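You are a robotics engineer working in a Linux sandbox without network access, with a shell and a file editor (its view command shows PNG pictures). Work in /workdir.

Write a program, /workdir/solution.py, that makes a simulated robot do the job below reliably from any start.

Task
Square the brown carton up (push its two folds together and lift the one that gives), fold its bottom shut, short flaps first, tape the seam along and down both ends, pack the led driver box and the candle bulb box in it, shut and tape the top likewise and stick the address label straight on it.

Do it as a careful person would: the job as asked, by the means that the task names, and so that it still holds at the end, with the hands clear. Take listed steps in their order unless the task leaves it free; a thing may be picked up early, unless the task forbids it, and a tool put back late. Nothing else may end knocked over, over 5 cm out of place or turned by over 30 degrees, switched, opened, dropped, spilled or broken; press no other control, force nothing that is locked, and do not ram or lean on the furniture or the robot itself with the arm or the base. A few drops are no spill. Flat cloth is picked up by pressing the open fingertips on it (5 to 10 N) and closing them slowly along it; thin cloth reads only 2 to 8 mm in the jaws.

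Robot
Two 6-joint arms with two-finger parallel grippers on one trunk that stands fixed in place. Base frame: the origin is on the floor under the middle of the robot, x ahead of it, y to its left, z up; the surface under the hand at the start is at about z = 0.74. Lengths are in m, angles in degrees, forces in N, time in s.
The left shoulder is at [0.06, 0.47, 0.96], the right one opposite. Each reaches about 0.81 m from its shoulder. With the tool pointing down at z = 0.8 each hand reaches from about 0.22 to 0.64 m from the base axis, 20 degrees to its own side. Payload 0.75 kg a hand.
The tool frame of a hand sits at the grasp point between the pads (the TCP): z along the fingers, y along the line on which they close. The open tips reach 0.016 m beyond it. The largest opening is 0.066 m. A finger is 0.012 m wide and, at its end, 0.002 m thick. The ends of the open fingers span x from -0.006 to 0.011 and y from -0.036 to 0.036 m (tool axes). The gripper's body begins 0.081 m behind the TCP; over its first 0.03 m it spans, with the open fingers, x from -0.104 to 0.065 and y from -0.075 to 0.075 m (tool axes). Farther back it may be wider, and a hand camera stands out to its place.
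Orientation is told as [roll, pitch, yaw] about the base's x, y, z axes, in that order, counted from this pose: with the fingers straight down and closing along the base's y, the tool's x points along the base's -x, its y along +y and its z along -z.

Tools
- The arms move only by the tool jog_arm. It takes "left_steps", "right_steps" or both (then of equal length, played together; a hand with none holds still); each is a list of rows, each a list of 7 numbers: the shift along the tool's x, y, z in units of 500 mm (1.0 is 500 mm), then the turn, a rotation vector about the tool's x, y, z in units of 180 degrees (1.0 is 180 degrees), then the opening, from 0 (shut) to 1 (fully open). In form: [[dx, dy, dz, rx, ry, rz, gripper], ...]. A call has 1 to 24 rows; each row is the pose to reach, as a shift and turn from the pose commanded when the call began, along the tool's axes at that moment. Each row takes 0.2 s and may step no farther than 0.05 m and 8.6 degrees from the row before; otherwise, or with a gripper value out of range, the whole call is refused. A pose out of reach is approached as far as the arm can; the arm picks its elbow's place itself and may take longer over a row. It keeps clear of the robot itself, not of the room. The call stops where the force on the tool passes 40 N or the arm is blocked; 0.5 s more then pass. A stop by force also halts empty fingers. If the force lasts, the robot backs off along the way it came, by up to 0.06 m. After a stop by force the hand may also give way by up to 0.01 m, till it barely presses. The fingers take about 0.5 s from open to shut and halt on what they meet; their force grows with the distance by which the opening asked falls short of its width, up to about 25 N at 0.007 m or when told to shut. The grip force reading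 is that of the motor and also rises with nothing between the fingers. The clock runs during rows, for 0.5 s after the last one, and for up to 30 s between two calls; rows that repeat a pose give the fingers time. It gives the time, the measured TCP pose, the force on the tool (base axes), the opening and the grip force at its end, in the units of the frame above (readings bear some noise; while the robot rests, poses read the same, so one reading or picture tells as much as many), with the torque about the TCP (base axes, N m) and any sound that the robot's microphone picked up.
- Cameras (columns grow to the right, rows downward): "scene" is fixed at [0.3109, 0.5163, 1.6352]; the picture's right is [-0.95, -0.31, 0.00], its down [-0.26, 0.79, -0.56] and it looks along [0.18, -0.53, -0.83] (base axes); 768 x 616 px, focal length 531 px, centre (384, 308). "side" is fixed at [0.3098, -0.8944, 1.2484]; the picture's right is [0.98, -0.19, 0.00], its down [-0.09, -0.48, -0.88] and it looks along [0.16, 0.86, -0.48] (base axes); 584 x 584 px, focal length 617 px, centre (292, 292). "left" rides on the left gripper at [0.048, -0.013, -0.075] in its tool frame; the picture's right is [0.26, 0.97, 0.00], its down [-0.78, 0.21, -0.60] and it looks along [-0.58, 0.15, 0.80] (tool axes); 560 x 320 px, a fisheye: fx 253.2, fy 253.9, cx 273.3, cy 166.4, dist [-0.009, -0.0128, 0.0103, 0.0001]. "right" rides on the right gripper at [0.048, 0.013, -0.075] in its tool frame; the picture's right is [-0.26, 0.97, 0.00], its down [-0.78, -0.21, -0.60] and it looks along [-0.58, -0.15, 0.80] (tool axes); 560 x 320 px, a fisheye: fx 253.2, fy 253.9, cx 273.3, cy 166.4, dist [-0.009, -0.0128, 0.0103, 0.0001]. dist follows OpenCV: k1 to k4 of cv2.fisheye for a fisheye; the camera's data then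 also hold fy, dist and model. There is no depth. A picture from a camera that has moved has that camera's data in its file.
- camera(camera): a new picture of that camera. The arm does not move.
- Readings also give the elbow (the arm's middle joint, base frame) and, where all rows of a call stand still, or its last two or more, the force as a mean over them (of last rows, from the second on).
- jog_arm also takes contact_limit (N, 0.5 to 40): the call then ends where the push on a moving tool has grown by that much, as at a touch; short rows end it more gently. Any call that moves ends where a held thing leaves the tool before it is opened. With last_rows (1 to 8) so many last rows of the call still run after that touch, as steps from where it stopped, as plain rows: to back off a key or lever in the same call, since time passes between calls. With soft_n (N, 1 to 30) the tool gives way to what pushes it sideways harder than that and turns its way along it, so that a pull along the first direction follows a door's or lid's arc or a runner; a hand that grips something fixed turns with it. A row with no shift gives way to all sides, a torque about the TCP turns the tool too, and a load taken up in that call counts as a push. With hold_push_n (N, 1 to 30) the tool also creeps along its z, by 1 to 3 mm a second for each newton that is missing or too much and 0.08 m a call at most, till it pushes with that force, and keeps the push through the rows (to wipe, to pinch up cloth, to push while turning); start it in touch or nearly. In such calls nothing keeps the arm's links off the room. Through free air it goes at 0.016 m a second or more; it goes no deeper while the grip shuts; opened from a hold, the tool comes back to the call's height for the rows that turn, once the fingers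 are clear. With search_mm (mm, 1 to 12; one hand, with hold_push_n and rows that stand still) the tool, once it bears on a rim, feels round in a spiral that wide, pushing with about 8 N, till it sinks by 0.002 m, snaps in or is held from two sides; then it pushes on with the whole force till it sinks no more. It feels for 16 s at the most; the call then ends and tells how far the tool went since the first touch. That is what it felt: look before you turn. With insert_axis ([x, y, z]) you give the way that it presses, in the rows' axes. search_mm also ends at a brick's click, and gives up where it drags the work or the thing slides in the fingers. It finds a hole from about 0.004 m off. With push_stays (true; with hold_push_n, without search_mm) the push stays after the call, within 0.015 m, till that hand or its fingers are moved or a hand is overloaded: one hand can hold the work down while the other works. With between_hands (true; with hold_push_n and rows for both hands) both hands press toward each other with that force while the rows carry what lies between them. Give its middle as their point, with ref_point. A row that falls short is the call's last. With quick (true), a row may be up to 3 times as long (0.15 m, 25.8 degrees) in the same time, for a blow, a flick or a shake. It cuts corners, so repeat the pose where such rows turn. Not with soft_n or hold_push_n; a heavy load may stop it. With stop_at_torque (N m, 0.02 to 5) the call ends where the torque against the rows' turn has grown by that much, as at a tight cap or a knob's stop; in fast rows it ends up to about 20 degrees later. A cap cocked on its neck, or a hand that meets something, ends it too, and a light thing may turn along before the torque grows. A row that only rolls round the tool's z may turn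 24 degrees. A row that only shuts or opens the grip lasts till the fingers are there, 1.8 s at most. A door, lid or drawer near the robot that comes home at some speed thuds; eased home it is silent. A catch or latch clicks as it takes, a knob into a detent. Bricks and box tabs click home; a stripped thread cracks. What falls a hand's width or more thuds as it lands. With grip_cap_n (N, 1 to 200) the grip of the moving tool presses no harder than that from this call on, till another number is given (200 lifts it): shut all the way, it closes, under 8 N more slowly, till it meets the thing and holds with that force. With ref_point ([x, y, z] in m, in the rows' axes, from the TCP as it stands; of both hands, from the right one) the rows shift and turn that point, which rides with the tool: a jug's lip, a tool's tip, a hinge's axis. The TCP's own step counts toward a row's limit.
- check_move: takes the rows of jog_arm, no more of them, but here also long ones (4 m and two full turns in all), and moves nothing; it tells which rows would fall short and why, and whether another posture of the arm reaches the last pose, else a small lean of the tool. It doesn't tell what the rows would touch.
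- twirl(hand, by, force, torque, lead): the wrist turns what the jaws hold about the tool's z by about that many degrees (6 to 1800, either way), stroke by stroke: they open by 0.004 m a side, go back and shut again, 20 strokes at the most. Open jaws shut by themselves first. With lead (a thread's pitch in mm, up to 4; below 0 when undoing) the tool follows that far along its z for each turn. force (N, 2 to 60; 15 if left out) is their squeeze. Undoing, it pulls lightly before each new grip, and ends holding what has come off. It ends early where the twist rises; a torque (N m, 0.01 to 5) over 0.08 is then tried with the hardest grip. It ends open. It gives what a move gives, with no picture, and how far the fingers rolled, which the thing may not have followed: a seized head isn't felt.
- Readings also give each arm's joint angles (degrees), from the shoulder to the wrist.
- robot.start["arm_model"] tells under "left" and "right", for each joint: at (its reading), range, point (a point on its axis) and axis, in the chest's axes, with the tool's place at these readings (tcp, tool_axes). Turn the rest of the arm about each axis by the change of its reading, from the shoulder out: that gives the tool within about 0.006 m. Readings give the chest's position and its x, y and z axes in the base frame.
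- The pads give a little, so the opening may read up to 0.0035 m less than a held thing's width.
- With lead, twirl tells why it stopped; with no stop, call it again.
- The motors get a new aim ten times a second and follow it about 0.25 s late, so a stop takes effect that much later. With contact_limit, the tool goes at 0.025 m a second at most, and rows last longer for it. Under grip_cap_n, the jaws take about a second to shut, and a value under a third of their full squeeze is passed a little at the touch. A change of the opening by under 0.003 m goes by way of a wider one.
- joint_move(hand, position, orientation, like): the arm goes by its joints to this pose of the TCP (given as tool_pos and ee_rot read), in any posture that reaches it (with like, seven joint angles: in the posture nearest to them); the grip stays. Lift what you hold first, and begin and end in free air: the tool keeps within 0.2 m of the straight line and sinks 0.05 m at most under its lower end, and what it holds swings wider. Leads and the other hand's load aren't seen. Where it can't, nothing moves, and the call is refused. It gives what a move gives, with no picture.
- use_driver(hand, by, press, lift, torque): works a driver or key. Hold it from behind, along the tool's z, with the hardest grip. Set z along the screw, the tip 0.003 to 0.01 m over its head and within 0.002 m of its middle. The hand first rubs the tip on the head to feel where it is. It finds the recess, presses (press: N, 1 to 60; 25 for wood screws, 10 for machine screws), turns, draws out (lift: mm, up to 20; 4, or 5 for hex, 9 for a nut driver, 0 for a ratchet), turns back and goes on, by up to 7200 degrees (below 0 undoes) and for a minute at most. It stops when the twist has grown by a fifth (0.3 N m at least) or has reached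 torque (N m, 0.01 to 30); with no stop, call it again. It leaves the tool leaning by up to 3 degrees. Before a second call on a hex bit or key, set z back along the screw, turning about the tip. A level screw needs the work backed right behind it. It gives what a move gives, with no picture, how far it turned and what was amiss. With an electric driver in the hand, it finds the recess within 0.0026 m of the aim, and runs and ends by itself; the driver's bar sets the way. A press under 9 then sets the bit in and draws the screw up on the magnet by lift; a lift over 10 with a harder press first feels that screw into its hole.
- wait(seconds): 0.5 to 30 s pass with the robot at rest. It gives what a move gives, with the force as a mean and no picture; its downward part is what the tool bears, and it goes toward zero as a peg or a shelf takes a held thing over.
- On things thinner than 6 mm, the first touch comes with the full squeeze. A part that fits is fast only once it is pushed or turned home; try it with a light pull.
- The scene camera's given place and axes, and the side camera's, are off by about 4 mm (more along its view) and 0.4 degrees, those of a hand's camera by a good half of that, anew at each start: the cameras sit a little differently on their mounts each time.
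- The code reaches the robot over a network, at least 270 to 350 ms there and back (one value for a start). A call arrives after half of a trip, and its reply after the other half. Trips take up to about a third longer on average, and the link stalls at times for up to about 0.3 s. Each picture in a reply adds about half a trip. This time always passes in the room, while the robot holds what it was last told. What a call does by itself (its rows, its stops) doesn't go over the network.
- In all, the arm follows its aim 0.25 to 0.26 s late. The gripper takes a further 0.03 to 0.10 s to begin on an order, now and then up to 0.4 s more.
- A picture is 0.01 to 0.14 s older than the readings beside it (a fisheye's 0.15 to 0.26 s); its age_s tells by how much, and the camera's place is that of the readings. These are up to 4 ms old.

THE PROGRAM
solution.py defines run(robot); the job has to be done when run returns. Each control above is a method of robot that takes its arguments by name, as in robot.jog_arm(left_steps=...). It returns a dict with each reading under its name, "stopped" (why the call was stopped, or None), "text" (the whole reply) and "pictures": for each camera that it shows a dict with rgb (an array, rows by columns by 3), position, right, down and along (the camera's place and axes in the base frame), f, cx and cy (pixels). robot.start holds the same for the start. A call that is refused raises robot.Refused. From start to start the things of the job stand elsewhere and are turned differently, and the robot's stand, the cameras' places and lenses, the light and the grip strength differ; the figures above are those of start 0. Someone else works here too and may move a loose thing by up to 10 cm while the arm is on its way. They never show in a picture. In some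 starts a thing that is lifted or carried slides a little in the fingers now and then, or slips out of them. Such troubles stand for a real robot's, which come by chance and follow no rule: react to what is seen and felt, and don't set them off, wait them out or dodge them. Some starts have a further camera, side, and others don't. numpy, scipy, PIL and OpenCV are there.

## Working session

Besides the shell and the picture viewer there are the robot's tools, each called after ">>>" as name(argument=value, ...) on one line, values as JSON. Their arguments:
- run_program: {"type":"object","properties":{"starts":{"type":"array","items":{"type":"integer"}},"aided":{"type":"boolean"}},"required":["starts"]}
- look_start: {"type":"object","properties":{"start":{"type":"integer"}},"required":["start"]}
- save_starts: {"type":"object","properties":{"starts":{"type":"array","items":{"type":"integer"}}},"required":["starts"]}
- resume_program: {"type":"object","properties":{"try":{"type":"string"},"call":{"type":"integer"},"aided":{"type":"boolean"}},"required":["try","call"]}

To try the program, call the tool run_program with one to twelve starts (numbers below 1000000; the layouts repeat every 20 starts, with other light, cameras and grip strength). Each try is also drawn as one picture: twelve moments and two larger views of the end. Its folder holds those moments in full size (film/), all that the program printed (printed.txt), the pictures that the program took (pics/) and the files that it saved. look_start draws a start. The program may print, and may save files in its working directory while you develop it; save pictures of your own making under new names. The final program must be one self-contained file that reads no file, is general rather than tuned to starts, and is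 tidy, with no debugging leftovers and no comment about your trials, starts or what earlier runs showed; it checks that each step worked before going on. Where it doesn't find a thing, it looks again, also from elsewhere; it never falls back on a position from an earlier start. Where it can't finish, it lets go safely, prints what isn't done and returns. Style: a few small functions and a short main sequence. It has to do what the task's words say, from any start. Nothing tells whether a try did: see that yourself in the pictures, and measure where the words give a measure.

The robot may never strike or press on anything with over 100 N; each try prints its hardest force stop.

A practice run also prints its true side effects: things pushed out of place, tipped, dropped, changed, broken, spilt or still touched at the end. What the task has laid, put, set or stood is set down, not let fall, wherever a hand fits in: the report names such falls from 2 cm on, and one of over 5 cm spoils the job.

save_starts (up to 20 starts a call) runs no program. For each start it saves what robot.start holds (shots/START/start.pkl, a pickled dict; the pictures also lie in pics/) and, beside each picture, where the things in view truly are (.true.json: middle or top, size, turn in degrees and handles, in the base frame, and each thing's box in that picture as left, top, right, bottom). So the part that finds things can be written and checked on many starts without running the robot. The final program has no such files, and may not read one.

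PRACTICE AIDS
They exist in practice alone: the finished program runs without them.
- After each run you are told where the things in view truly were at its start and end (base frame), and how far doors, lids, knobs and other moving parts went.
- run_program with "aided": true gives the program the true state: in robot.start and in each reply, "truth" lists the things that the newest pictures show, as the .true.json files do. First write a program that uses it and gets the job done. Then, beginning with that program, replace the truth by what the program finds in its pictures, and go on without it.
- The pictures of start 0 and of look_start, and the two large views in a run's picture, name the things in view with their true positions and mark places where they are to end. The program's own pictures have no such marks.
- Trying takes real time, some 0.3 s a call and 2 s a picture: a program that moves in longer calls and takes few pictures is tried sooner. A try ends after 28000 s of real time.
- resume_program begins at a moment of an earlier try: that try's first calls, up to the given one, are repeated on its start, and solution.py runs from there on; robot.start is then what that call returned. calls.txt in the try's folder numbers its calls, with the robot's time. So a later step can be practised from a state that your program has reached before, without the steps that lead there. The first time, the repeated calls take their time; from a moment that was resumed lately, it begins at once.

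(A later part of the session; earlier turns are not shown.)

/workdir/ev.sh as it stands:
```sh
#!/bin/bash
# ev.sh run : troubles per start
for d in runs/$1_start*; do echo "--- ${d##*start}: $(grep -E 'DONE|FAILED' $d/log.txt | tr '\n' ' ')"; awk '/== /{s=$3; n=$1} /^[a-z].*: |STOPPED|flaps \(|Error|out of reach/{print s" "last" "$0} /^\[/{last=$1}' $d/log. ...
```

>>> run_program(starts=[24,34,29,32,40,41,43,47,55,56,57,59], aided=true)

```text
start 24: the program ran to its end; ended at 1484 s after 567 calls; force stops 0; side effects: none; picture: runs/089_start24/film.png
truly, at the start (base frame, m): brown carton middle [0.454, 0.242, 0.742], turned -23.0 degrees; led driver box middle [0.339, -0.249, 0.76], turned 137.0 degrees; brown carton inside top [0.437, 0.201, 0.813], turned -23.0 degrees; candle bulb box middle [0.468, -0.105, 0.76], turned -86.0 degrees; address label middle [0.588, -0.107, 0.815], turned -117.0 degrees; brown carton left top flap middle [0.459, 0.329, 0.748], turned to 0.0 degrees (shut 90.0, open 0.0); brown carton left wall middle [0.427, 0.254, 0.748], turned to 2.0 degrees (shut 90.0, open 0.0); brown carton front top flap middle [0.488, 0.321, 0.742], turned to 0.0 degrees (shut 90.0, open 0.0); brown carton left bottom flap middle [0.394, 0.178, 0.748], turned to 0.0 degrees (shut 90.0, open 0.0); brown carton front bottom flap middle [0.42, 0.162, 0.742], turned to 0.0 degrees (shut 90.0, open 0.0); brown carton back top flap middle [0.617, 0.266, 0.751], turned to 0.0 degrees (shut 90.0, open 0.0); brown carton back wall middle [0.583, 0.187, 0.751], turned to 178.0 degrees (shut 90.0, open 0.0); brown carton back bottom flap middle [0.549, 0.107, 0.751], turned to 0.0 degrees (shut 90.0, open 0.0); brown carton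 right bottom flap middle [0.578, 0.099, 0.744], turned to -0.0 degrees (shut 90.0, open 0.0); label feeder middle [0.611, -0.119, 0.777], turned -117.0 degrees; carton leaflet middle [0.822, 0.1, 0.873], turned -88.0 degrees
truly, at the end (base frame, m): brown carton middle [0.377, 0.055, 0.792], turned -159.0 degrees; led driver box middle [0.389, 0.09, 0.767], turned -158.0 degrees; brown carton inside top [0.352, 0.122, 0.748], turned -159.0 degrees; candle bulb box middle [0.364, 0.157, 0.767], turned 20.0 degrees; address label middle [0.347, 0.115, 0.845], turned -66.0 degrees; brown carton back top flap middle [0.333, 0.154, 0.843], turned to 90.2 degrees (shut 90.0, open 0.0); brown carton back wall middle [0.32, 0.187, 0.792], turned to 92.8 degrees (shut 90.0, open 0.0); red banana plug middle [0.519, -0.461, 0.746], turned 0.0 degrees; brown carton left top flap middle [0.411, 0.143, 0.839], turned to 89.9 degrees (shut 90.0, open 0.0); red banana plug middle [0.561, -0.461, 0.746], turned 0.0 degrees; red patch lead middle [0.54, -0.573, 0.742]; brown carton right top flap middle [0.286, 0.099, 0.837], turned to 93.3 degrees (shut 90.0, open 0.0); brown carton left wall middle [0.444, 0.157, 0.792], turned to 87.2 degrees (shut 90.0, open 0.0); brown carton front top flap middle [0.365, 0.088, 0.843], turned to 90.2 degrees (shut 90.0, open 0.0); brown carton back bottom flap middle [0.333, 0.154, 0.742], turned to 90.0 degrees (shut 90.0, open 0.0)
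truly, parts that move: brown carton left top flap turns from 90 (shut) to 0 (open) degrees: 0 at the start, 0 to 100.6 on the way, 89.9 at the end; brown carton left wall turns from 90 (shut) to 0 (open) degrees: 2 at the start, 2 to 135 on the way, 87.2 at the end; brown carton front top flap turns from 90 (shut) to 0 (open) degrees: 0 at the start, -70.8 to 90.4 on the way, 90.2 at the end; brown carton left bottom flap turns from 90 (shut) to 0 (open) degrees: 0 at the start, 0 to 172 on the way, 89.7 at the end; brown carton front bottom flap turns from 90 (shut) to 0 (open) degrees: 0 at the start, -4 to 91 on the way, 90 at the end; brown carton back top flap turns from 90 (shut) to 0 (open) degrees: 0 at the start, -71.1 to 90.4 on the way, 90.2 at the end; brown carton back wall turns from 90 (shut) to 0 (open) degrees: 178 at the start, 45 to 178 on the way, 92.8 at the end; brown carton back bottom flap turns from 90 (shut) to 0 (open) degrees: 0 at the start, 0 to 90.7 on the way, 90 at the end

start 34: the program ran to its end; ended at 1531 s after 581 calls; force stops 0; side effects: none; picture: runs/089_start34/film.png
truly, at the start (base frame, m): brown carton middle [0.448, 0.275, 0.742], turned 64.0 degrees; led driver box middle [0.426, 0.082, 0.76], turned -173.0 degrees; brown carton inside top [0.489, 0.256, 0.813], turned 64.0 degrees; candle bulb box middle [0.4, -0.139, 0.76], turned -80.0 degrees; address label middle [0.571, -0.113, 0.815], turned -95.0 degrees; brown carton left top flap middle [0.361, 0.284, 0.748], turned to 0.0 degrees (shut 90.0, open 0.0); brown carton front top flap middle [0.371, 0.313, 0.742], turned to 0.0 degrees (shut 90.0, open 0.0); brown carton left wall middle [0.435, 0.248, 0.748], turned to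 2.0 degrees (shut 90.0, open 0.0); brown carton back top flap middle [0.431, 0.439, 0.751], turned to 0.0 degrees (shut 90.0, open 0.0); brown carton back wall middle [0.509, 0.401, 0.751], turned to 178.0 degrees (shut 90.0, open 0.0); brown carton right top flap middle [0.448, 0.464, 0.744], turned to -0.0 degrees (shut 90.0, open 0.0); brown carton left bottom flap middle [0.51, 0.212, 0.748], turned to 0.0 degrees (shut 90.0, open 0.0); brown carton front bottom flap middle [0.526, 0.238, 0.742], turned to 0.0 degrees (shut 90.0, open 0.0); brown carton right wall middle [0.522, 0.429, 0.744], turned to 2.0 degrees (shut 90.0, open 0.0); brown carton back bottom flap middle [0.587, 0.364, 0.751], turned to 0.0 degrees (shut 90.0, open 0.0); label feeder middle [0.597, -0.115, 0.777], turned -95.0 degrees
truly, at the end (base frame, m): brown carton middle [0.382, 0.054, 0.792], turned -160.0 degrees; led driver box middle [0.396, 0.095, 0.767], turned -158.0 degrees; brown carton inside top [0.357, 0.121, 0.748], turned -160.0 degrees; candle bulb box middle [0.369, 0.164, 0.767], turned 21.0 degrees; address label middle [0.352, 0.117, 0.845], turned -69.0 degrees; red banana plug middle [0.469, -0.461, 0.746], turned 0.0 degrees; brown carton back top flap middle [0.338, 0.153, 0.843], turned to 90.2 degrees (shut 90.0, open 0.0); red banana plug middle [0.511, -0.461, 0.746], turned 0.0 degrees; brown carton back wall middle [0.326, 0.186, 0.792], turned to 92.8 degrees (shut 90.0, open 0.0); red patch lead middle [0.49, -0.573, 0.742]; brown carton left top flap middle [0.416, 0.142, 0.839], turned to 89.9 degrees (shut 90.0, open 0.0); brown carton right top flap middle [0.291, 0.099, 0.837], turned to 92.9 degrees (shut 90.0, open 0.0); blue banana plug middle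 [0.559, -0.571, 0.746], turned 0.0 degrees; brown carton left wall middle [0.449, 0.156, 0.792], turned to 87.2 degrees (shut 90.0, open 0.0); brown carton front top flap middle [0.369, 0.088, 0.843], turned to 90.3 degrees (shut 90.0, open 0.0); brown carton back bottom flap middle [0.338, 0.153, 0.742], turned to 90.0 degrees (shut 90.0, open 0.0)
truly, parts that move: brown carton left top flap turns from 90 (shut) to 0 (open) degrees: 0 at the start, 0 to 100.5 on the way, 89.9 at the end; brown carton front top flap turns from 90 (shut) to 0 (open) degrees: 0 at the start, -70.3 to 90.4 on the way, 90.3 at the end; brown carton left wall turns from 90 (shut) to 0 (open) degrees: 2 at the start, 2 to 135 on the way, 87.2 at the end; brown carton back top flap turns from 90 (shut) to 0 (open) degrees: 0 at the start, -69 to 90.4 on the way, 90.2 at the end; brown carton back wall turns from 90 (shut) to 0 (open) degrees: 178 at the start, 45 to 178 on the way, 92.8 at the end; brown carton right top flap turns from 90 (shut) to 0 (open) degrees: -0 at the start, -0 to 172 on the way, 92.9 at the end; brown carton left bottom flap turns from 90 (shut) to 0 (open) degrees: 0 at the start, 0 to 172 on the way, 89.8 at the end; brown carton front bottom flap turns from 90 (shut) to 0 (open) degrees: 0 at the start, -6.8 to 90.8 on the way, 90 at the end

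start 29: the program ran to its end; ended at 1540 s after 578 calls; force stops 0; side effects: none; picture: runs/089_start29/film.png
truly, at the start (base frame, m): led driver box middle [0.503, -0.119, 0.76], turned 82.0 degrees; brown carton inside top [0.493, 0.16, 0.813], turned 144.0 degrees; candle bulb box middle [0.388, -0.267, 0.76], turned 112.0 degrees; address label middle [0.607, -0.171, 0.815], turned -110.0 degrees; brown carton back top flap middle [0.303, 0.136, 0.751], turned to 0.0 degrees (shut 90.0, open 0.0); brown carton right top flap middle [0.281, 0.157, 0.744], turned to -0.0 degrees (shut 90.0, open 0.0); brown carton front top flap middle [0.416, 0.054, 0.742], turned to 0.0 degrees (shut 90.0, open 0.0); brown carton back wall middle [0.353, 0.206, 0.751], turned to 178.0 degrees (shut 90.0, open 0.0); brown carton left top flap middle [0.443, 0.04, 0.748], turned to 0.0 degrees (shut 90.0, open 0.0); brown carton right wall middle [0.329, 0.224, 0.744], turned to 2.0 degrees (shut 90.0, open 0.0); brown carton left wall middle [0.491, 0.107, 0.748], turned to 2.0 degrees (shut 90.0, open 0.0); brown carton back bottom flap middle [0.404, 0.276, 0.751], turned to 0.0 degrees (shut 90.0, open 0.0); brown carton right bottom flap middle [0.377, 0.291, 0.744], turned to -0.0 degrees (shut 90.0, open 0.0); brown carton front bottom flap middle [0.517, 0.194, 0.742], turned to 0.0 degrees (shut 90.0, open 0.0); brown carton left bottom flap middle [0.539, 0.173, 0.748], turned to 0.0 degrees (shut 90.0, open 0.0); label feeder middle [0.631, -0.18, 0.777], turned -110.0 degrees
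truly, at the end (base frame, m): brown carton middle [0.375, 0.054, 0.792], turned -159.0 degrees; led driver box middle [0.389, 0.096, 0.767], turned -157.0 degrees; brown carton inside top [0.35, 0.122, 0.748], turned -159.0 degrees; candle bulb box middle [0.36, 0.16, 0.767], turned -159.0 degrees; address label middle [0.344, 0.114, 0.845], turned -68.0 degrees; brown carton back top flap middle [0.331, 0.153, 0.843], turned to 90.3 degrees (shut 90.0, open 0.0); brown carton back wall middle [0.318, 0.186, 0.792], turned to 92.8 degrees (shut 90.0, open 0.0); brown carton left top flap middle [0.409, 0.142, 0.839], turned to 89.9 degrees (shut 90.0, open 0.0); red banana plug middle [0.519, -0.56, 0.746], turned 0.0 degrees; brown carton right top flap middle [0.284, 0.098, 0.836], turned to 94.5 degrees (shut 90.0, open 0.0); brown carton left wall middle [0.442, 0.157, 0.792], turned to 87.2 degrees (shut 90.0, open 0.0); red banana plug middle [0.561, -0.56, 0.746], turned 0.0 degrees; brown carton front top flap middle [0.363, 0.088, 0.843], turned to 90.2 degrees (shut 90.0, open 0.0); brown carton back bottom flap middle [0.331, 0.153, 0.742], turned to 90.0 degrees (shut 90.0, open 0.0)
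truly, parts that move: brown carton back top flap turns from 90 (shut) to 0 (open) degrees: 0 at the start, -69.2 to 90.5 on the way, 90.3 at the end; brown carton right top flap turns from 90 (shut) to 0 (open) degrees: -0 at the start, -0 to 172 on the way, 94.5 at the end; brown carton front top flap turns from 90 (shut) to 0 (open) degrees: 0 at the start, -67.3 to 90.4 on the way, 90.2 at the end; brown carton back wall turns from 90 (shut) to 0 (open) degrees: 178 at the start, 45 to 178 on the way, 92.8 at the end; brown carton left top flap turns from 90 (shut) to 0 (open) degrees: 0 at the start, 0 to 100.1 on the way, 89.9 at the end; brown carton right wall turns from 90 (shut) to 0 (open) degrees: 2 at the start, 2 to 135 on the way, 87.2 at the end; brown carton left wall turns from 90 (shut) to 0 (open) degrees: 2 at the start, 2 to 135 on the way, 87.2 at the end; brown carton back bottom flap turns from 90 (shut) to 0 (open) degrees: 0 at the start, 0 to 91 on the way, 90 at the end

start 32: the program ran to its end; ended at 1916 s after 732 calls; force stops 0; side effects: none; picture: runs/089_start32/film.png
truly, at the start (base frame, m): brown carton middle [0.481, 0.231, 0.742], turned 110.0 degrees; led driver box middle [0.354, -0.21, 0.76], turned 61.0 degrees; brown carton inside top [0.523, 0.247, 0.813], turned 110.0 degrees; candle bulb box middle [0.464, -0.198, 0.76], turned -86.0 degrees; address label middle [0.663, -0.159, 0.815], turned -88.0 degrees; brown carton left top flap middle [0.414, 0.174, 0.748], turned to 0.0 degrees (shut 90.0, open 0.0); brown carton front top flap middle [0.4, 0.201, 0.742], turned to 0.0 degrees (shut 90.0, open 0.0); brown carton back top flap middle [0.352, 0.332, 0.751], turned to 0.0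 degrees (shut 90.0, open 0.0); brown carton left wall middle [0.492, 0.203, 0.748], turned to 2.0 degrees (shut 90.0, open 0.0); brown carton right top flap middle [0.345, 0.362, 0.744], turned to -0.0 degrees (shut 90.0, open 0.0); brown carton back wall middle [0.432, 0.362, 0.751], turned to 178.0 degrees (shut 90.0, open 0.0); brown carton right wall middle [0.422, 0.391, 0.744], turned to 2.0 degrees (shut 90.0, open 0.0); brown carton left bottom flap middle [0.569, 0.232, 0.748], turned to 0.0 degrees (shut 90.0, open 0.0); brown carton front bottom flap middle [0.562, 0.261, 0.742], turned to 0.0 degrees (shut 90.0, open 0.0); brown carton back bottom flap middle [0.513, 0.392, 0.751], turned to 0.0 degrees (shut 90.0, open 0.0); brown carton right bottom flap middle [0.499, 0.419, 0.744], turned to -0.0 degrees (shut 90.0, open 0.0)
truly, at the end (base frame, m): brown carton middle [0.422, 0.054, 0.792], turned -158.0 degrees; led driver box middle [0.433, 0.092, 0.767], turned -157.0 degrees; brown carton inside top [0.395, 0.121, 0.748], turned -158.0 degrees; candle bulb box middle [0.406, 0.157, 0.767], turned 22.0 degrees; address label middle [0.389, 0.117, 0.845], turned -69.0 degrees; brown carton back top flap middle [0.376, 0.152, 0.843], turned to 90.3 degrees (shut 90.0, open 0.0); brown carton back wall middle [0.362, 0.185, 0.792], turned to 92.8 degrees (shut 90.0, open 0.0); brown carton left top flap middle [0.454, 0.142, 0.839], turned to 89.9 degrees (shut 90.0, open 0.0); brown carton right top flap middle [0.33, 0.096, 0.837], turned to 93.4 degrees (shut 90.0, open 0.0); red banana plug middle [0.569, -0.511, 0.746], turned 0.0 degrees; brown carton front top flap middle [0.408, 0.087, 0.843], turned to 90.3 degrees (shut 90.0, open 0.0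); brown carton left wall middle [0.487, 0.157, 0.792], turned to 87.2 degrees (shut 90.0, open 0.0); brown carton back bottom flap middle [0.376, 0.152, 0.742], turned to 90.0 degrees (shut 90.0, open 0.0); red banana plug middle [0.611, -0.511, 0.746], turned 0.0 degrees
truly, parts that move: brown carton left top flap turns from 90 (shut) to 0 (open) degrees: 0 at the start, 0 to 98.5 on the way, 89.9 at the end; brown carton front top flap turns from 90 (shut) to 0 (open) degrees: 0 at the start, -69.9 to 90.4 on the way, 90.3 at the end; brown carton back top flap turns from 90 (shut) to 0 (open) degrees: 0 at the start, -68.8 to 90.4 on the way, 90.3 at the end; brown carton left wall turns from 90 (shut) to 0 (open) degrees: 2 at the start, 2 to 135 on the way, 87.2 at the end; brown carton right top flap turns from 90 (shut) to 0 (open) degrees: -0 at the start, -0 to 172 on the way, 93.4 at the end; brown carton back wall turns from 90 (shut) to 0 (open) degrees: 178 at the start, 45 to 178 on the way, 92.8 at the end; brown carton right wall turns from 90 (shut) to 0 (open) degrees: 2 at the start, 2 to 135 on the way, 87.2 at the end; brown carton left bottom flap turns from 90 (shut) to 0 (open) degrees: 0 at the start, 0 to 172 on the way, 89.8 at the end

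start 40: the program ran to its end; ended at 1470 s after 550 calls; force stops 0; side effects: none; picture: runs/089_start40/film.png
truly, at the start (base frame, m): brown carton middle [0.434, 0.126, 0.742], turned 52.0 degrees; led driver box middle [0.457, -0.406, 0.76], turned 112.0 degrees; brown carton inside top [0.469, 0.098, 0.813], turned 52.0 degrees; candle bulb box middle [0.475, -0.092, 0.76], turned 158.0 degrees; address label middle [0.588, -0.224, 0.815], turned -106.0 degrees; brown carton left top flap middle [0.351, 0.153, 0.748], turned to 0.0 degrees (shut 90.0, open 0.0); brown carton left wall middle [0.416, 0.102, 0.748], turned to 2.0 degrees (shut 90.0, open 0.0); brown carton front top flap middle [0.367, 0.179, 0.742], turned to 0.0 degrees (shut 90.0, open 0.0); brown carton left bottom flap middle [0.481, 0.051, 0.748], turned to 0.0 degrees (shut 90.0, open 0.0); brown carton front bottom flap middle [0.502, 0.072, 0.742], turned to 0.0 degrees (shut 90.0, open 0.0); brown carton back top flap middle [0.453, 0.289, 0.751], turned to 0.0 degrees (shut 90.0, open 0.0); brown carton back wall middle [0.521, 0.235, 0.751], turned to 178.0 degrees (shut 90.0, open 0.0); brown carton right top flap middle [0.475, 0.31, 0.744], turned to -0.0 degrees (shut 90.0, open 0.0); brown carton right wall middle [0.54, 0.259, 0.744], turned to 2.0 degrees (shut 90.0, open 0.0); brown carton back bottom flap middle [0.589, 0.182, 0.751], turned to 0.0 degrees (shut 90.0, open 0.0); brown carton right bottom flap middle [0.604, 0.208, 0.744], turned to -0.0 degrees (shut 90.0, open 0.0)
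truly, at the end (base frame, m): brown carton middle [0.418, 0.056, 0.792], turned -160.0 degrees; led driver box middle [0.429, 0.095, 0.767], turned -160.0 degrees; brown carton inside top [0.393, 0.124, 0.748], turned -160.0 degrees; candle bulb box middle [0.404, 0.161, 0.767], turned -160.0 degrees; address label middle [0.387, 0.119, 0.845], turned -69.0 degrees; brown carton back top flap middle [0.375, 0.156, 0.843], turned to 90.2 degrees (shut 90.0, open 0.0); brown carton back wall middle [0.362, 0.189, 0.792], turned to 92.8 degrees (shut 90.0, open 0.0); brown carton left top flap middle [0.453, 0.144, 0.839], turned to 89.9 degrees (shut 90.0, open 0.0); brown carton right top flap middle [0.327, 0.101, 0.837], turned to 93.0 degrees (shut 90.0, open 0.0); red banana plug middle [0.569, -0.561, 0.746], turned 0.0 degrees; brown carton front top flap middle [0.406, 0.09, 0.843], turned to 90.3 degrees (shut 90.0, open 0.0); brown carton left wall middle [0.486, 0.158, 0.792], turned to 87.2 degrees (shut 90.0, open 0.0); brown carton back bottom flap middle [0.375, 0.156, 0.742], turned to 90.0 degrees (shut 90.0, open 0.0); brown carton right wall middle [0.294, 0.088, 0.792], turned to 87.2 degrees (shut 90.0, open 0.0)
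truly, parts that move: brown carton left top flap turns from 90 (shut) to 0 (open) degrees: 0 at the start, 0 to 98.2 on the way, 89.9 at the end; brown carton left wall turns from 90 (shut) to 0 (open) degrees: 2 at the start, 2 to 135 on the way, 87.2 at the end; brown carton front top flap turns from 90 (shut) to 0 (open) degrees: 0 at the start, -70.6 to 90.4 on the way, 90.3 at the end; brown carton left bottom flap turns from 90 (shut) to 0 (open) degrees: 0 at the start, 0 to 172 on the way, 89.8 at the end; brown carton front bottom flap turns from 90 (shut) to 0 (open) degrees: 0 at the start, -6.5 to 91.1 on the way, 90 at the end; brown carton back top flap turns from 90 (shut) to 0 (open) degrees: 0 at the start, -66.5 to 90.4 on the way, 90.2 at the end; brown carton back wall turns from 90 (shut) to 0 (open) degrees: 178 at the start, 45 to 178 on the way, 92.8 at the end; brown carton right top flap turns from 90 (shut) to 0 (open) degrees: -0 at the start, -0 to 172 on the way, 93 at the end

start 41: the program ran to its end; ended at 1540 s after 604 calls; force stops 1, the hardest at 50 N; side effects: none; picture: runs/089_start41/film.png
truly, at the start (base frame, m): brown carton middle [0.372, 0.15, 0.742], turned 44.0 degrees; led driver box middle [0.319, -0.298, 0.76], turned -125.0 degrees; brown carton inside top [0.403, 0.118, 0.813], turned 44.0 degrees; candle bulb box middle [0.474, -0.255, 0.76], turned 111.0 degrees; address label middle [0.612, -0.301, 0.815], turned -93.0 degrees; brown carton left wall middle [0.351, 0.129, 0.748], turned to 2.0 degrees (shut 90.0, open 0.0); brown carton left bottom flap middle [0.408, 0.07, 0.748], turned to 0.0 degrees (shut 90.0, open 0.0); brown carton front bottom flap middle [0.432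, 0.088, 0.742], turned to 0.0 degrees (shut 90.0, open 0.0); brown carton left top flap middle [0.293, 0.189, 0.748], turned to 0.0 degrees (shut 90.0, open 0.0); brown carton front top flap middle [0.313, 0.213, 0.742], turned to 0.0 degrees (shut 90.0, open 0.0); brown carton back wall middle [0.473, 0.247, 0.751], turned to 178.0 degrees (shut 90.0, open 0.0); brown carton back bottom flap middle [0.533, 0.185, 0.751], turned to 0.0 degrees (shut 90.0, open 0.0); label feeder middle [0.638, -0.302, 0.777], turned -93.0 degrees; brown carton back top flap middle [0.413, 0.309, 0.751], turned to 0.0 degrees (shut 90.0, open 0.0); brown carton right top flap middle [0.438, 0.328, 0.744], turned to -0.0 degrees (shut 90.0, open 0.0)
truly, at the end (base frame, m): brown carton middle [0.378, 0.054, 0.792], turned -160.0 degrees; led driver box middle [0.389, 0.095, 0.767], turned 20.0 degrees; brown carton inside top [0.354, 0.122, 0.748], turned -160.0 degrees; candle bulb box middle [0.365, 0.165, 0.767], turned -160.0 degrees; address label middle [0.347, 0.118, 0.845], turned -70.0 degrees; brown carton back top flap middle [0.335, 0.153, 0.843], turned to 90.2 degrees (shut 90.0, open 0.0); brown carton back wall middle [0.323, 0.187, 0.792], turned to 92.8 degrees (shut 90.0, open 0.0); red banana plug middle [0.469, -0.611, 0.746], turned 0.0 degrees; brown carton left top flap middle [0.413, 0.141, 0.839], turned to 89.9 degrees (shut 90.0, open 0.0); red banana plug middle [0.511, -0.611, 0.746], turned 0.0 degrees; brown carton right top flap middle [0.288, 0.099, 0.836], turned to 94.3 degrees (shut 90.0, open 0.0); brown carton left wall middle [0.446, 0.155, 0.792], turned to 87.2 degrees (shut 90.0, open 0.0); brown carton front top flap middle [0.366, 0.088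, 0.843], turned to 90.3 degrees (shut 90.0, open 0.0); brown carton back bottom flap middle [0.335, 0.153, 0.742], turned to 90.0 degrees (shut 90.0, open 0.0)
truly, parts that move: brown carton left wall turns from 90 (shut) to 0 (open) degrees: 2 at the start, 2 to 135 on the way, 87.2 at the end; brown carton left bottom flap turns from 90 (shut) to 0 (open) degrees: 0 at the start, 0 to 172 on the way, 89.8 at the end; brown carton front bottom flap turns from 90 (shut) to 0 (open) degrees: 0 at the start, -7.6 to 90.9 on the way, 90 at the end; brown carton left top flap turns from 90 (shut) to 0 (open) degrees: 0 at the start, 0 to 99.8 on the way, 89.9 at the end; brown carton front top flap turns from 90 (shut) to 0 (open) degrees: 0 at the start, -68.1 to 90.4 on the way, 90.3 at the end; brown carton back wall turns from 90 (shut) to 0 (open) degrees: 178 at the start, 45 to 178 on the way, 92.8 at the end; brown carton back bottom flap turns from 90 (shut) to 0 (open) degrees: 0 at the start, 0 to 90.7 on the way, 90 at the end; brown carton back top flap turns from 90 (shut) to 0 (open) degrees: 0 at the start, -68.3 to 90.5 on the way, 90.2 at the end

start 43: the program ran to its end; ended at 1539 s after 582 calls; force stops 0; side effects: none; picture: runs/089_start43/film.png
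truly, at the start (base frame, m): led driver box middle [0.353, -0.243, 0.76], turned 100.0 degrees; brown carton inside top [0.486, 0.002, 0.813], turned 173.0 degrees; candle bulb box middle [0.475, -0.274, 0.76], turned -54.0 degrees; address label middle [0.6, -0.233, 0.815], turned -93.0 degrees; brown carton back top flap middle [0.332, -0.112, 0.751], turned to 0.0 degrees (shut 90.0, open 0.0); brown carton back wall middle [0.342, -0.026, 0.751], turned to 178.0 degrees (shut 90.0, open 0.0); brown carton back bottom flap middle [0.352, 0.06, 0.751], turned to 0.0 degrees (shut 90.0, open 0.0); brown carton right top flap middle [0.302, -0.104, 0.744], turned to -0.0 degrees (shut 90.0, open 0.0); brown carton front top flap middle [0.471, -0.128, 0.742], turned to 0.0 degrees (shut 90.0, open 0.0); brown carton left top flap middle [0.501, -0.127, 0.748], turned to 0.0 degrees (shut 90.0, open 0.0); label feeder middle [0.626, -0.234, 0.777], turned -93.0 degrees; brown carton left wall middle [0.51, -0.045, 0.748], turned to 2.0 degrees (shut 90.0, open 0.0); brown carton front bottom flap middle [0.49, 0.044, 0.742], turned to 0.0 degrees (shut 90.0, open 0.0); brown carton left bottom flap middle [0.52, 0.036, 0.748], turned to 0.0 degrees (shut 90.0, open 0.0); blue tape gun middle [0.615, -0.45, 0.769], turned -1.0 degrees; red banana plug middle [0.519, -0.561, 0.746], turned 0.0 degrees
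truly, at the end (base frame, m): brown carton middle [0.377, 0.058, 0.792], turned -159.0 degrees; led driver box middle [0.388, 0.097, 0.767], turned -156.0 degrees; brown carton inside top [0.352, 0.125, 0.748], turned -159.0 degrees; candle bulb box middle [0.362, 0.162, 0.767], turned 22.0 degrees; address label middle [0.344, 0.12, 0.845], turned -69.0 degrees; brown carton back top flap middle [0.333, 0.157, 0.843], turned to 90.3 degrees (shut 90.0, open 0.0); brown carton back wall middle [0.321, 0.19, 0.792], turned to 92.8 degrees (shut 90.0, open 0.0); brown carton left top flap middle [0.411, 0.146, 0.839], turned to 90.0 degrees (shut 90.0, open 0.0); red banana plug middle [0.519, -0.561, 0.746], turned 0.0 degrees; brown carton right top flap middle [0.286, 0.102, 0.835], turned to 95.9 degrees (shut 90.0, open 0.0); red banana plug middle [0.561, -0.561, 0.746], turned 0.0 degrees; brown carton left wall middle [0.444, 0.16, 0.792], turned to 87.2 degrees (shut 90.0, open 0.0); brown carton front top flap middle [0.365, 0.091, 0.843], turned to 90.3 degrees (shut 90.0, open 0.0); brown carton back bottom flap middle [0.333, 0.157, 0.742], turned to 90.0 degrees (shut 90.0, open 0.0); blue tape gun middle [0.611, -0.462, 0.769], turned -9.0 degrees
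truly, parts that move: brown carton back top flap turns from 90 (shut) to 0 (open) degrees: 0 at the start, -74.2 to 90.5 on the way, 90.3 at the end; brown carton back wall turns from 90 (shut) to 0 (open) degrees: 178 at the start, 45 to 178 on the way, 92.8 at the end; brown carton back bottom flap turns from 90 (shut) to 0 (open) degrees: 0 at the start, 0 to 91 on the way, 90 at the end; brown carton right top flap turns from 90 (shut) to 0 (open) degrees: -0 at the start, -0 to 172 on the way, 95.9 at the end; brown carton front top flap turns from 90 (shut) to 0 (open) degrees: 0 at the start, -69.4 to 90.4 on the way, 90.3 at the end; brown carton left top flap turns from 90 (shut) to 0 (open) degrees: 0 at the start, 0 to 98.9 on the way, 90 at the end; brown carton left wall turns from 90 (shut) to 0 (open) degrees: 2 at the start, 2 to 135 on the way, 87.2 at the end; brown carton front bottom flap turns from 90 (shut) to 0 (open) degrees: 0 at the start, -7.5 to 91 on the way, 90 at the end

start 47: the program ran to its end; ended at 1629 s after 617 calls; force stops 0; side effects: none; picture: runs/089_start47/film.png
truly, at the start (base frame, m): brown carton middle [0.469, 0.086, 0.742], turned 64.0 degrees; led driver box middle [0.358, -0.269, 0.76], turned -91.0 degrees; brown carton inside top [0.509, 0.067, 0.813], turned 64.0 degrees; candle bulb box middle [0.304, -0.112, 0.76], turned 104.0 degrees; address label middle [0.614, -0.154, 0.815], turned -95.0 degrees; brown carton left top flap middle [0.382, 0.096, 0.748], turned to 0.0 degrees (shut 90.0, open 0.0); brown carton front top flap middle [0.392, 0.124, 0.742], turned to 0.0 degrees (shut 90.0, open 0.0); brown carton left wall middle [0.456, 0.059, 0.748], turned to 2.0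 degrees (shut 90.0, open 0.0); brown carton back top flap middle [0.454, 0.25, 0.751], turned to 0.0 degrees (shut 90.0, open 0.0); brown carton right top flap middle [0.471, 0.275, 0.744], turned to -0.0 degrees (shut 90.0, open 0.0); brown carton back wall middle [0.531, 0.212, 0.751], turned to 178.0 degrees (shut 90.0, open 0.0); brown carton left bottom flap middle [0.53, 0.023, 0.748], turned to 0.0 degrees (shut 90.0, open 0.0); label feeder middle [0.64, -0.156, 0.777], turned -95.0 degrees; brown carton front bottom flap middle [0.547, 0.048, 0.742], turned to 0.0 degrees (shut 90.0, open 0.0); brown carton right wall middle [0.545, 0.239, 0.744], turned to 2.0 degrees (shut 90.0, open 0.0); brown carton back bottom flap middle [0.609, 0.174, 0.751], turned to 0.0 degrees (shut 90.0, open 0.0)
truly, at the end (base frame, m): brown carton middle [0.379, 0.054, 0.792], turned -159.0 degrees; led driver box middle [0.391, 0.096, 0.767], turned 23.0 degrees; brown carton inside top [0.354, 0.121, 0.748], turned -159.0 degrees; candle bulb box middle [0.363, 0.163, 0.767], turned -159.0 degrees; address label middle [0.351, 0.116, 0.845], turned -69.0 degrees; brown carton back top flap middle [0.335, 0.153, 0.843], turned to 90.2 degrees (shut 90.0, open 0.0); brown carton back wall middle [0.322, 0.186, 0.792], turned to 92.8 degrees (shut 90.0, open 0.0); brown carton left top flap middle [0.413, 0.142, 0.839], turned to 89.9 degrees (shut 90.0, open 0.0); red banana plug middle [0.519, -0.561, 0.746], turned 0.0 degrees; brown carton right top flap middle [0.288, 0.098, 0.836], turned to 94.3 degrees (shut 90.0, open 0.0); brown carton left wall middle [0.446, 0.156, 0.792], turned to 87.2 degrees (shut 90.0, open 0.0); red banana plug middle [0.561, -0.561,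 0.746], turned 0.0 degrees; brown carton front top flap middle [0.366, 0.088, 0.843], turned to 90.2 degrees (shut 90.0, open 0.0); brown carton back bottom flap middle [0.335, 0.153, 0.742], turned to 90.0 degrees (shut 90.0, open 0.0); brown carton left bottom flap middle [0.413, 0.142, 0.746], turned to 89.8 degrees (shut 90.0, open 0.0)
truly, parts that move: brown carton left top flap turns from 90 (shut) to 0 (open) degrees: 0 at the start, 0 to 98.3 on the way, 89.9 at the end; brown carton front top flap turns from 90 (shut) to 0 (open) degrees: 0 at the start, -70.4 to 90.4 on the way, 90.2 at the end; brown carton left wall turns from 90 (shut) to 0 (open) degrees: 2 at the start, 2 to 135 on the way, 87.2 at the end; brown carton back top flap turns from 90 (shut) to 0 (open) degrees: 0 at the start, -69.9 to 90.5 on the way, 90.2 at the end; brown carton right top flap turns from 90 (shut) to 0 (open) degrees: -0 at the start, -0 to 172 on the way, 94.3 at the end; brown carton back wall turns from 90 (shut) to 0 (open) degrees: 178 at the start, 45 to 178 on the way, 92.8 at the end; brown carton left bottom flap turns from 90 (shut) to 0 (open) degrees: 0 at the start, 0 to 172 on the way, 89.8 at the end; brown carton front bottom flap turns from 90 (shut) to 0 (open) degrees: 0 at the start, -6.1 to 90.8 on the way, 90 at the end

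start 55: the program ran to its end; ended at 1463 s after 551 calls; force stops 0; side effects: none; picture: runs/089_start55/film.png
truly, at the start (base frame, m): brown carton middle [0.422, 0.268, 0.742], turned -73.0 degrees; led driver box middle [0.325, -0.247, 0.76], turned -173.0 degrees; brown carton inside top [0.379, 0.255, 0.813], turned -73.0 degrees; candle bulb box middle [0.383, -0.1, 0.76], turned 92.0 degrees; address label middle [0.532, -0.101, 0.815], turned -124.0 degrees; label feeder middle [0.554, -0.115, 0.777], turned -124.0 degrees; brown carton left bottom flap middle [0.334, 0.273, 0.748], turned to 0.0 degrees (shut 90.0, open 0.0); brown carton front bottom flap middle [0.339, 0.243, 0.742], turned to 0.0 degrees (shut 90.0, open 0.0); brown carton back bottom flap middle [0.38, 0.109, 0.751], turned to 0.0 degrees (shut 90.0, open 0.0); brown carton left wall middle [0.413, 0.297, 0.748], turned to 2.0 degrees (shut 90.0, open 0.0); brown carton back wall middle [0.463, 0.135, 0.751], turned to 178.0 degrees (shut 90.0, open 0.0); brown carton left top flap middle [0.491, 0.321, 0.748], turned to 0.0 degrees (shut 90.0, open 0.0); brown carton front top flap middle [0.504, 0.294, 0.742], turned to 0.0 degrees (shut 90.0, open 0.0); brown carton back top flap middle [0.545, 0.16, 0.751], turned to 0.0 degrees (shut 90.0, open 0.0)
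truly, at the end (base frame, m): brown carton middle [0.383, 0.059, 0.792], turned -158.0 degrees; led driver box middle [0.392, 0.099, 0.767], turned -158.0 degrees; brown carton inside top [0.356, 0.126, 0.748], turned -158.0 degrees; candle bulb box middle [0.367, 0.167, 0.767], turned -158.0 degrees; address label middle [0.354, 0.125, 0.845], turned -64.0 degrees; brown carton back top flap middle [0.337, 0.157, 0.843], turned to 90.2 degrees (shut 90.0, open 0.0); brown carton back wall middle [0.323, 0.19, 0.792], turned to 92.8 degrees (shut 90.0, open 0.0); red banana plug middle [0.519, -0.461, 0.746], turned 0.0 degrees; brown carton left top flap middle [0.415, 0.148, 0.839], turned to 89.9 degrees (shut 90.0, open 0.0); red banana plug middle [0.561, -0.461, 0.746], turned 0.0 degrees; red patch lead middle [0.54, -0.573, 0.742]; brown carton right top flap middle [0.291, 0.101, 0.836], turned to 94.4 degrees (shut 90.0, open 0.0); brown carton left wall middle [0.448, 0.162, 0.792], turned to 87.2 degrees (shut 90.0, open 0.0); brown carton front top flap middle [0.369, 0.092, 0.843], turned to 90.2 degrees (shut 90.0, open 0.0); brown carton back bottom flap middle [0.337, 0.157, 0.742], turned to 90.0 degrees (shut 90.0, open 0.0)
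truly, parts that move: brown carton left bottom flap turns from 90 (shut) to 0 (open) degrees: 0 at the start, -0.1 to 172 on the way, 89.8 at the end; brown carton front bottom flap turns from 90 (shut) to 0 (open) degrees: 0 at the start, 0 to 90.9 on the way, 90 at the end; brown carton back bottom flap turns from 90 (shut) to 0 (open) degrees: 0 at the start, 0 to 90.8 on the way, 90 at the end; brown carton left wall turns from 90 (shut) to 0 (open) degrees: 2 at the start, 2 to 135 on the way, 87.2 at the end; brown carton back wall turns from 90 (shut) to 0 (open) degrees: 178 at the start, 45 to 178 on the way, 92.8 at the end; brown carton left top flap turns from 90 (shut) to 0 (open) degrees: 0 at the start, 0 to 99.9 on the way, 89.9 at the end; brown carton front top flap turns from 90 (shut) to 0 (open) degrees: 0 at the start, -66.8 to 90.4 on the way, 90.2 at the end; brown carton back top flap turns from 90 (shut) to 0 (open) degrees: 0 at the start, -71.2 to 90.5 on the way, 90.2 at the end

start 56: the program ran to its end; ended at 1461 s after 564 calls; force stops 0; side effects: none; picture: runs/089_start56/film.png
truly, at the start (base frame, m): brown carton middle [0.493, 0.22, 0.742], turned -106.0 degrees; led driver box middle [0.313, -0.168, 0.76], turned -80.0 degrees; brown carton inside top [0.45, 0.232, 0.813], turned -106.0 degrees; candle bulb box middle [0.424, -0.223, 0.76], turned 79.0 degrees; address label middle [0.558, -0.114, 0.815], turned -97.0 degrees; brown carton front bottom flap middle [0.41, 0.243, 0.742], turned to 0.0 degrees (shut 90.0, open 0.0); brown carton left bottom flap middle [0.422, 0.271, 0.748], turned to 0.0 degrees (shut 90.0, open 0.0); brown carton back bottom flap middle [0.373, 0.109,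 0.751], turned to 0.0 degrees (shut 90.0, open 0.0); brown carton right bottom flap middle [0.368, 0.079, 0.744], turned to -0.0 degrees (shut 90.0, open 0.0); brown carton left wall middle [0.501, 0.249, 0.748], turned to 2.0 degrees (shut 90.0, open 0.0); brown carton back wall middle [0.456, 0.086, 0.751], turned to 178.0 degrees (shut 90.0, open 0.0); label feeder middle [0.584, -0.117, 0.777], turned -97.0 degrees; brown carton back top flap middle [0.539, 0.062, 0.751], turned to 0.0 degrees (shut 90.0, open 0.0); brown carton left top flap middle [0.581, 0.227, 0.748], turned to 0.0 degrees (shut 90.0, open 0.0); brown carton front top flap middle [0.577, 0.197, 0.742], turned to 0.0 degrees (shut 90.0, open 0.0)
truly, at the end (base frame, m): brown carton middle [0.379, 0.059, 0.792], turned -159.0 degrees; led driver box middle [0.393, 0.101, 0.767], turned 21.0 degrees; brown carton inside top [0.353, 0.126, 0.748], turned -159.0 degrees; candle bulb box middle [0.364, 0.166, 0.767], turned -158.0 degrees; address label middle [0.347, 0.119, 0.845], turned -69.0 degrees; brown carton back top flap middle [0.333, 0.157, 0.843], turned to 90.2 degrees (shut 90.0, open 0.0); brown carton back wall middle [0.32, 0.19, 0.792], turned to 92.8 degrees (shut 90.0, open 0.0); red banana plug middle [0.519, -0.461, 0.746], turned 0.0 degrees; brown carton left top flap middle [0.412, 0.147, 0.839], turned to 89.9 degrees (shut 90.0, open 0.0); red banana plug middle [0.561, -0.461, 0.746], turned 0.0 degrees; red patch lead middle [0.54, -0.573, 0.742]; brown carton right top flap middle [0.287, 0.102, 0.838], turned to 92.6 degrees (shut 90.0, open 0.0); brown carton left wall middle [0.444, 0.162, 0.792], turned to 87.2 degrees (shut 90.0, open 0.0); brown carton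 front top flap middle [0.366, 0.092, 0.843], turned to 90.2 degrees (shut 90.0, open 0.0); brown carton back bottom flap middle [0.333, 0.157, 0.742], turned to 90.0 degrees (shut 90.0, open 0.0)
truly, parts that move: brown carton front bottom flap turns from 90 (shut) to 0 (open) degrees: 0 at the start, -6.5 to 90.9 on the way, 90 at the end; brown carton left bottom flap turns from 90 (shut) to 0 (open) degrees: 0 at the start, 0 to 172 on the way, 89.8 at the end; brown carton back bottom flap turns from 90 (shut) to 0 (open) degrees: 0 at the start, 0 to 90.7 on the way, 90 at the end; brown carton right bottom flap turns from 90 (shut) to 0 (open) degrees: -0 at the start, -0 to 172 on the way, 89.7 at the end; brown carton left wall turns from 90 (shut) to 0 (open) degrees: 2 at the start, 2 to 135 on the way, 87.2 at the end; brown carton back wall turns from 90 (shut) to 0 (open) degrees: 178 at the start, 45 to 178 on the way, 92.8 at the end; brown carton back top flap turns from 90 (shut) to 0 (open) degrees: 0 at the start, -68.4 to 90.4 on the way, 90.2 at the end; brown carton left top flap turns from 90 (shut) to 0 (open) degrees: 0 at the start, 0 to 98.3 on the way, 89.9 at the end

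start 57: the program ran to its end; ended at 1555 s after 591 calls; force stops 0; side effects: none; picture: runs/089_start57/film.png
truly, at the start (base frame, m): brown carton middle [0.506, 0.179, 0.742], turned 102.0 degrees; led driver box middle [0.388, -0.271, 0.76], turned 53.0 degrees; brown carton inside top [0.549, 0.188, 0.813], turned 102.0 degrees; candle bulb box middle [0.534, -0.106, 0.76], turned -76.0 degrees; address label middle [0.636, -0.142, 0.815], turned -96.0 degrees; brown carton left top flap middle [0.431, 0.133, 0.748], turned to 0.0 degrees (shut 90.0, open 0.0); brown carton front top flap middle [0.421, 0.161, 0.742], turned to 0.0 degrees (shut 90.0, open 0.0); brown carton back top flap middle [0.393, 0.298, 0.751], turned to 0.0 degrees (shut 90.0, open 0.0); brown carton left wall middle [0.512, 0.149, 0.748], turned to 2.0 degrees (shut 90.0, open 0.0); brown carton right top flap middle [0.391, 0.329, 0.744], turned to -0.0 degrees (shut 90.0, open 0.0); brown carton back wall middle [0.477, 0.316, 0.751], turned to 178.0 degrees (shut 90.0, open 0.0); brown carton right wall middle [0.471, 0.346, 0.744], turned to 2.0 degrees (shut 90.0, open 0.0); brown carton left bottom flap middle [0.593, 0.166, 0.748], turned to 0.0 degrees (shut 90.0, open 0.0); brown carton front bottom flap middle [0.59, 0.196, 0.742], turned to 0.0 degrees (shut 90.0, open 0.0); brown carton back bottom flap middle [0.562, 0.333, 0.751], turned to 0.0 degrees (shut 90.0, open 0.0); brown carton right bottom flap middle [0.552, 0.362, 0.744], turned to -0.0 degrees (shut 90.0, open 0.0)
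truly, at the end (base frame, m): brown carton middle [0.415, 0.056, 0.792], turned -159.0 degrees; led driver box middle [0.427, 0.094, 0.767], turned -157.0 degrees; brown carton inside top [0.39, 0.123, 0.748], turned -159.0 degrees; candle bulb box middle [0.4, 0.16, 0.767], turned 21.0 degrees; address label middle [0.387, 0.119, 0.845], turned -70.0 degrees; brown carton back top flap middle [0.371, 0.155, 0.843], turned to 90.3 degrees (shut 90.0, open 0.0); brown carton back wall middle [0.359, 0.188, 0.792], turned to 92.8 degrees (shut 90.0, open 0.0); brown carton left top flap middle [0.449, 0.144, 0.839], turned to 89.9 degrees (shut 90.0, open 0.0); brown carton right top flap middle [0.324, 0.1, 0.836], turned to 94.4 degrees (shut 90.0, open 0.0); red banana plug middle [0.569, -0.511, 0.746], turned 0.0 degrees; brown carton front top flap middle [0.403, 0.089, 0.843], turned to 90.3 degrees (shut 90.0, open 0.0); brown carton left wall middle [0.482, 0.158, 0.792], turned to 87.2 degrees (shut 90.0, open 0.0); brown carton back bottom flap middle [0.371, 0.155, 0.742], turned to 90.0 degrees (shut 90.0, open 0.0); red banana plug middle [0.611, -0.511, 0.746], turned 0.0 degrees
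truly, parts that move: brown carton left top flap turns from 90 (shut) to 0 (open) degrees: 0 at the start, 0 to 99.4 on the way, 89.9 at the end; brown carton front top flap turns from 90 (shut) to 0 (open) degrees: 0 at the start, -67.3 to 90.4 on the way, 90.3 at the end; brown carton back top flap turns from 90 (shut) to 0 (open) degrees: 0 at the start, -69.9 to 90.5 on the way, 90.3 at the end; brown carton left wall turns from 90 (shut) to 0 (open) degrees: 2 at the start, 2 to 135 on the way, 87.2 at the end; brown carton right top flap turns from 90 (shut) to 0 (open) degrees: -0 at the start, -0 to 172 on the way, 94.4 at the end; brown carton back wall turns from 90 (shut) to 0 (open) degrees: 178 at the start, 45 to 178 on the way, 92.8 at the end; brown carton right wall turns from 90 (shut) to 0 (open) degrees: 2 at the start, 2 to 135 on the way, 87.2 at the end; brown carton left bottom flap turns from 90 (shut) to 0 (open) degrees: 0 at the start, 0 to 172 on the way, 89.8 at the end

start 59: the program ran to its end; ended at 1482 s after 558 calls; force stops 0; side effects: none; picture: runs/089_start59/film.png
truly, at the start (base frame, m): brown carton middle [0.521, 0.203, 0.742], turned -110.0 degrees; led driver box middle [0.312, -0.155, 0.76], turned 110.0 degrees; brown carton inside top [0.479, 0.218, 0.813], turned -110.0 degrees; candle bulb box middle [0.429, -0.212, 0.76], turned 106.0 degrees; address label middle [0.601, -0.192, 0.815], turned -85.0 degrees; brown carton back bottom flap middle [0.393, 0.1, 0.751], turned to 0.0 degrees (shut 90.0, open 0.0); brown carton front bottom flap middle [0.44, 0.232, 0.742], turned to 0.0 degrees (shut 90.0, open 0.0); brown carton left bottom flap middle [0.454, 0.259, 0.748],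 turned to 0.0 degrees (shut 90.0, open 0.0); brown carton right wall middle [0.464, 0.043, 0.744], turned to 2.0 degrees (shut 90.0, open 0.0); brown carton right bottom flap middle [0.386, 0.071, 0.744], turned to -0.0 degrees (shut 90.0, open 0.0); label feeder middle [0.627, -0.19, 0.777], turned -85.0 degrees; brown carton back wall middle [0.474, 0.071, 0.751], turned to 178.0 degrees (shut 90.0, open 0.0); brown carton left wall middle [0.531, 0.231, 0.748], turned to 2.0 degrees (shut 90.0, open 0.0); brown carton back top flap middle [0.555, 0.042, 0.751], turned to 0.0 degrees (shut 90.0, open 0.0); brown carton left top flap middle [0.609, 0.204, 0.748], turned to 0.0 degrees (shut 90.0, open 0.0); brown carton front top flap middle [0.602, 0.174, 0.742], turned to 0.0 degrees (shut 90.0, open 0.0)
truly, at the end (base frame, m): brown carton middle [0.378, 0.059, 0.792], turned -160.0 degrees; led driver box middle [0.387, 0.099, 0.767], turned -159.0 degrees; brown carton inside top [0.353, 0.126, 0.748], turned -160.0 degrees; candle bulb box middle [0.359, 0.166, 0.767], turned -159.0 degrees; address label middle [0.344, 0.122, 0.845], turned -70.0 degrees; brown carton back top flap middle [0.334, 0.158, 0.843], turned to 90.2 degrees (shut 90.0, open 0.0); brown carton back wall middle [0.321, 0.191, 0.792], turned to 92.8 degrees (shut 90.0, open 0.0); red banana plug middle [0.519, -0.511, 0.746], turned 0.0 degrees; brown carton left top flap middle [0.412, 0.147, 0.839], turned to 89.9 degrees (shut 90.0, open 0.0); red banana plug middle [0.561, -0.511, 0.746], turned 0.0 degrees; brown carton right top flap middle [0.287, 0.103, 0.836], turned to 94.7 degrees (shut 90.0, open 0.0); brown carton left wall middle [0.445, 0.161, 0.792], turned to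 87.2 degrees (shut 90.0, open 0.0); brown carton front top flap middle [0.365, 0.092, 0.843], turned to 90.2 degrees (shut 90.0, open 0.0); red patch lead middle [0.54, -0.623, 0.742]; brown carton back bottom flap middle [0.334, 0.158, 0.742], turned to 90.0 degrees (shut 90.0, open 0.0)
truly, parts that move: brown carton back bottom flap turns from 90 (shut) to 0 (open) degrees: 0 at the start, 0 to 90.9 on the way, 90 at the end; brown carton front bottom flap turns from 90 (shut) to 0 (open) degrees: 0 at the start, -1.1 to 91.1 on the way, 90 at the end; brown carton left bottom flap turns from 90 (shut) to 0 (open) degrees: 0 at the start, 0 to 172 on the way, 89.7 at the end; brown carton right wall turns from 90 (shut) to 0 (open) degrees: 2 at the start, 2 to 135 on the way, 87.2 at the end; brown carton right bottom flap turns from 90 (shut) to 0 (open) degrees: -0 at the start, -0 to 172 on the way, 89.7 at the end; brown carton back wall turns from 90 (shut) to 0 (open) degrees: 178 at the start, 45 to 178 on the way, 92.8 at the end; brown carton left wall turns from 90 (shut) to 0 (open) degrees: 2 at the start, 2 to 135 on the way, 87.2 at the end; brown carton back top flap turns from 90 (shut) to 0 (open) degrees: 0 at the start, -71 to 90.5 on the way, 90.2 at the end
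```

```bash
cd /workdir && ./ev.sh 089 12; grep -h -B1 "gap" runs/089_start*/log.txt | grep -A1 "ang \[[0-9]*\]" | grep -v "^--" | paste - - | cut -c1-130
```

```text
--- 24: DONE t=1484 
--- 29: DONE t=1539 
--- 32: DONE t=1916 
11 [368] pack the led driver box: the led driver box has moved
11 [378] pack the led driver box: the led driver box is not in the carton
11 [396] STOPPED 397 jog_arm stopped in row 7 (right hand): the force on the tool changed by as much as was asked; 
11 [396] pack the led driver box: stopped in row 7 (right hand): the force on the tool changed by as much as was asked; 
11 [408] pack the led driver box: the led driver box is not in the carton
15 [555] tape the top: the tape does not run down the near wall
15 [585] tape the top: some of the tape is missing
--- 34: DONE t=1531 
--- 40: DONE t=1470 
--- 41: DONE t=1540 
11 [345] STOPPED 348 jog_arm stopped in row 8 (right hand): the held thing left the tool; 
11 [345] pack the led driver box: stopped in row 8 (right hand): the held thing left the tool; 
11 [345] STOPPED 352 jog_arm stopped in row 4 (right hand): the force on the tool passed its limit at 50 N (the readings are from after the 
11 [363] pack the led driver box: the led driver box is not in the carton
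--- 43: DONE t=1538 
--- 47: DONE t=1629 
9 [326] flaps (95, 48) not (90, 90)
12 [387] pack the candle bulb box: the candle bulb box is not in the jaws
12 [399] pack the candle bulb box: the candle bulb box is not in the carton
--- 55: DONE t=1463 
--- 56: DONE t=1461 
12 [340] pack the candle bulb box: the candle bulb box has moved
12 [350] pack the candle bulb box: the candle bulb box is not in the carton
--- 57: DONE t=1554 
--- 59: DONE t=1482 
[187] see carton fit 0.87 true [392, 123, -97, 83] err [-1, 1, -1] ang [83]	    gap 12
[202] see carton fit 0.93 true [385, 112, -94, 83] err [7, -6, 0] ang [83]	    gap 11
[214] see carton fit 0.93 true [425, 120, -93, 84] err [-2, 0, -1] ang [83]	    gap 14
[207] see carton fit 0.94 true [393, 114, -94, 83] err [-4, 1, 0] ang [83]	    gap 9
[175] see carton fit 0.96 true [412, 115, -92, 83] err [10, 2, -2] ang [83]	    gap 13
[192] see carton fit 0.98 true [388, 110, -95, 83] err [-2, -1, 0] ang [83]	    gap 11
[206] see carton fit 0.85 true [383, 120, -91, 83] err [8, 0, 0] ang [83]	    gap 11
[208] see carton fit 0.89 true [397, 110, -96, 83] err [-3, 1, 1] ang [83]	    gap 11
[178] see carton fit 0.87 true [380, 131, -96, 83] err [-1, 1, -1] ang [83]	    gap 11
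[162] see carton fit 0.90 true [403, 118, -99, 83] err [0, 0, 0] ang [83]	    gap 11
[213] see carton fit 0.91 true [423, 105, -93, 83] err [3, -2, -1] ang [82]	    gap 11
[180] see carton fit 0.87 true [387, 127, -90, 83] err [1, 0, 0] ang [83]	    gap 11
```

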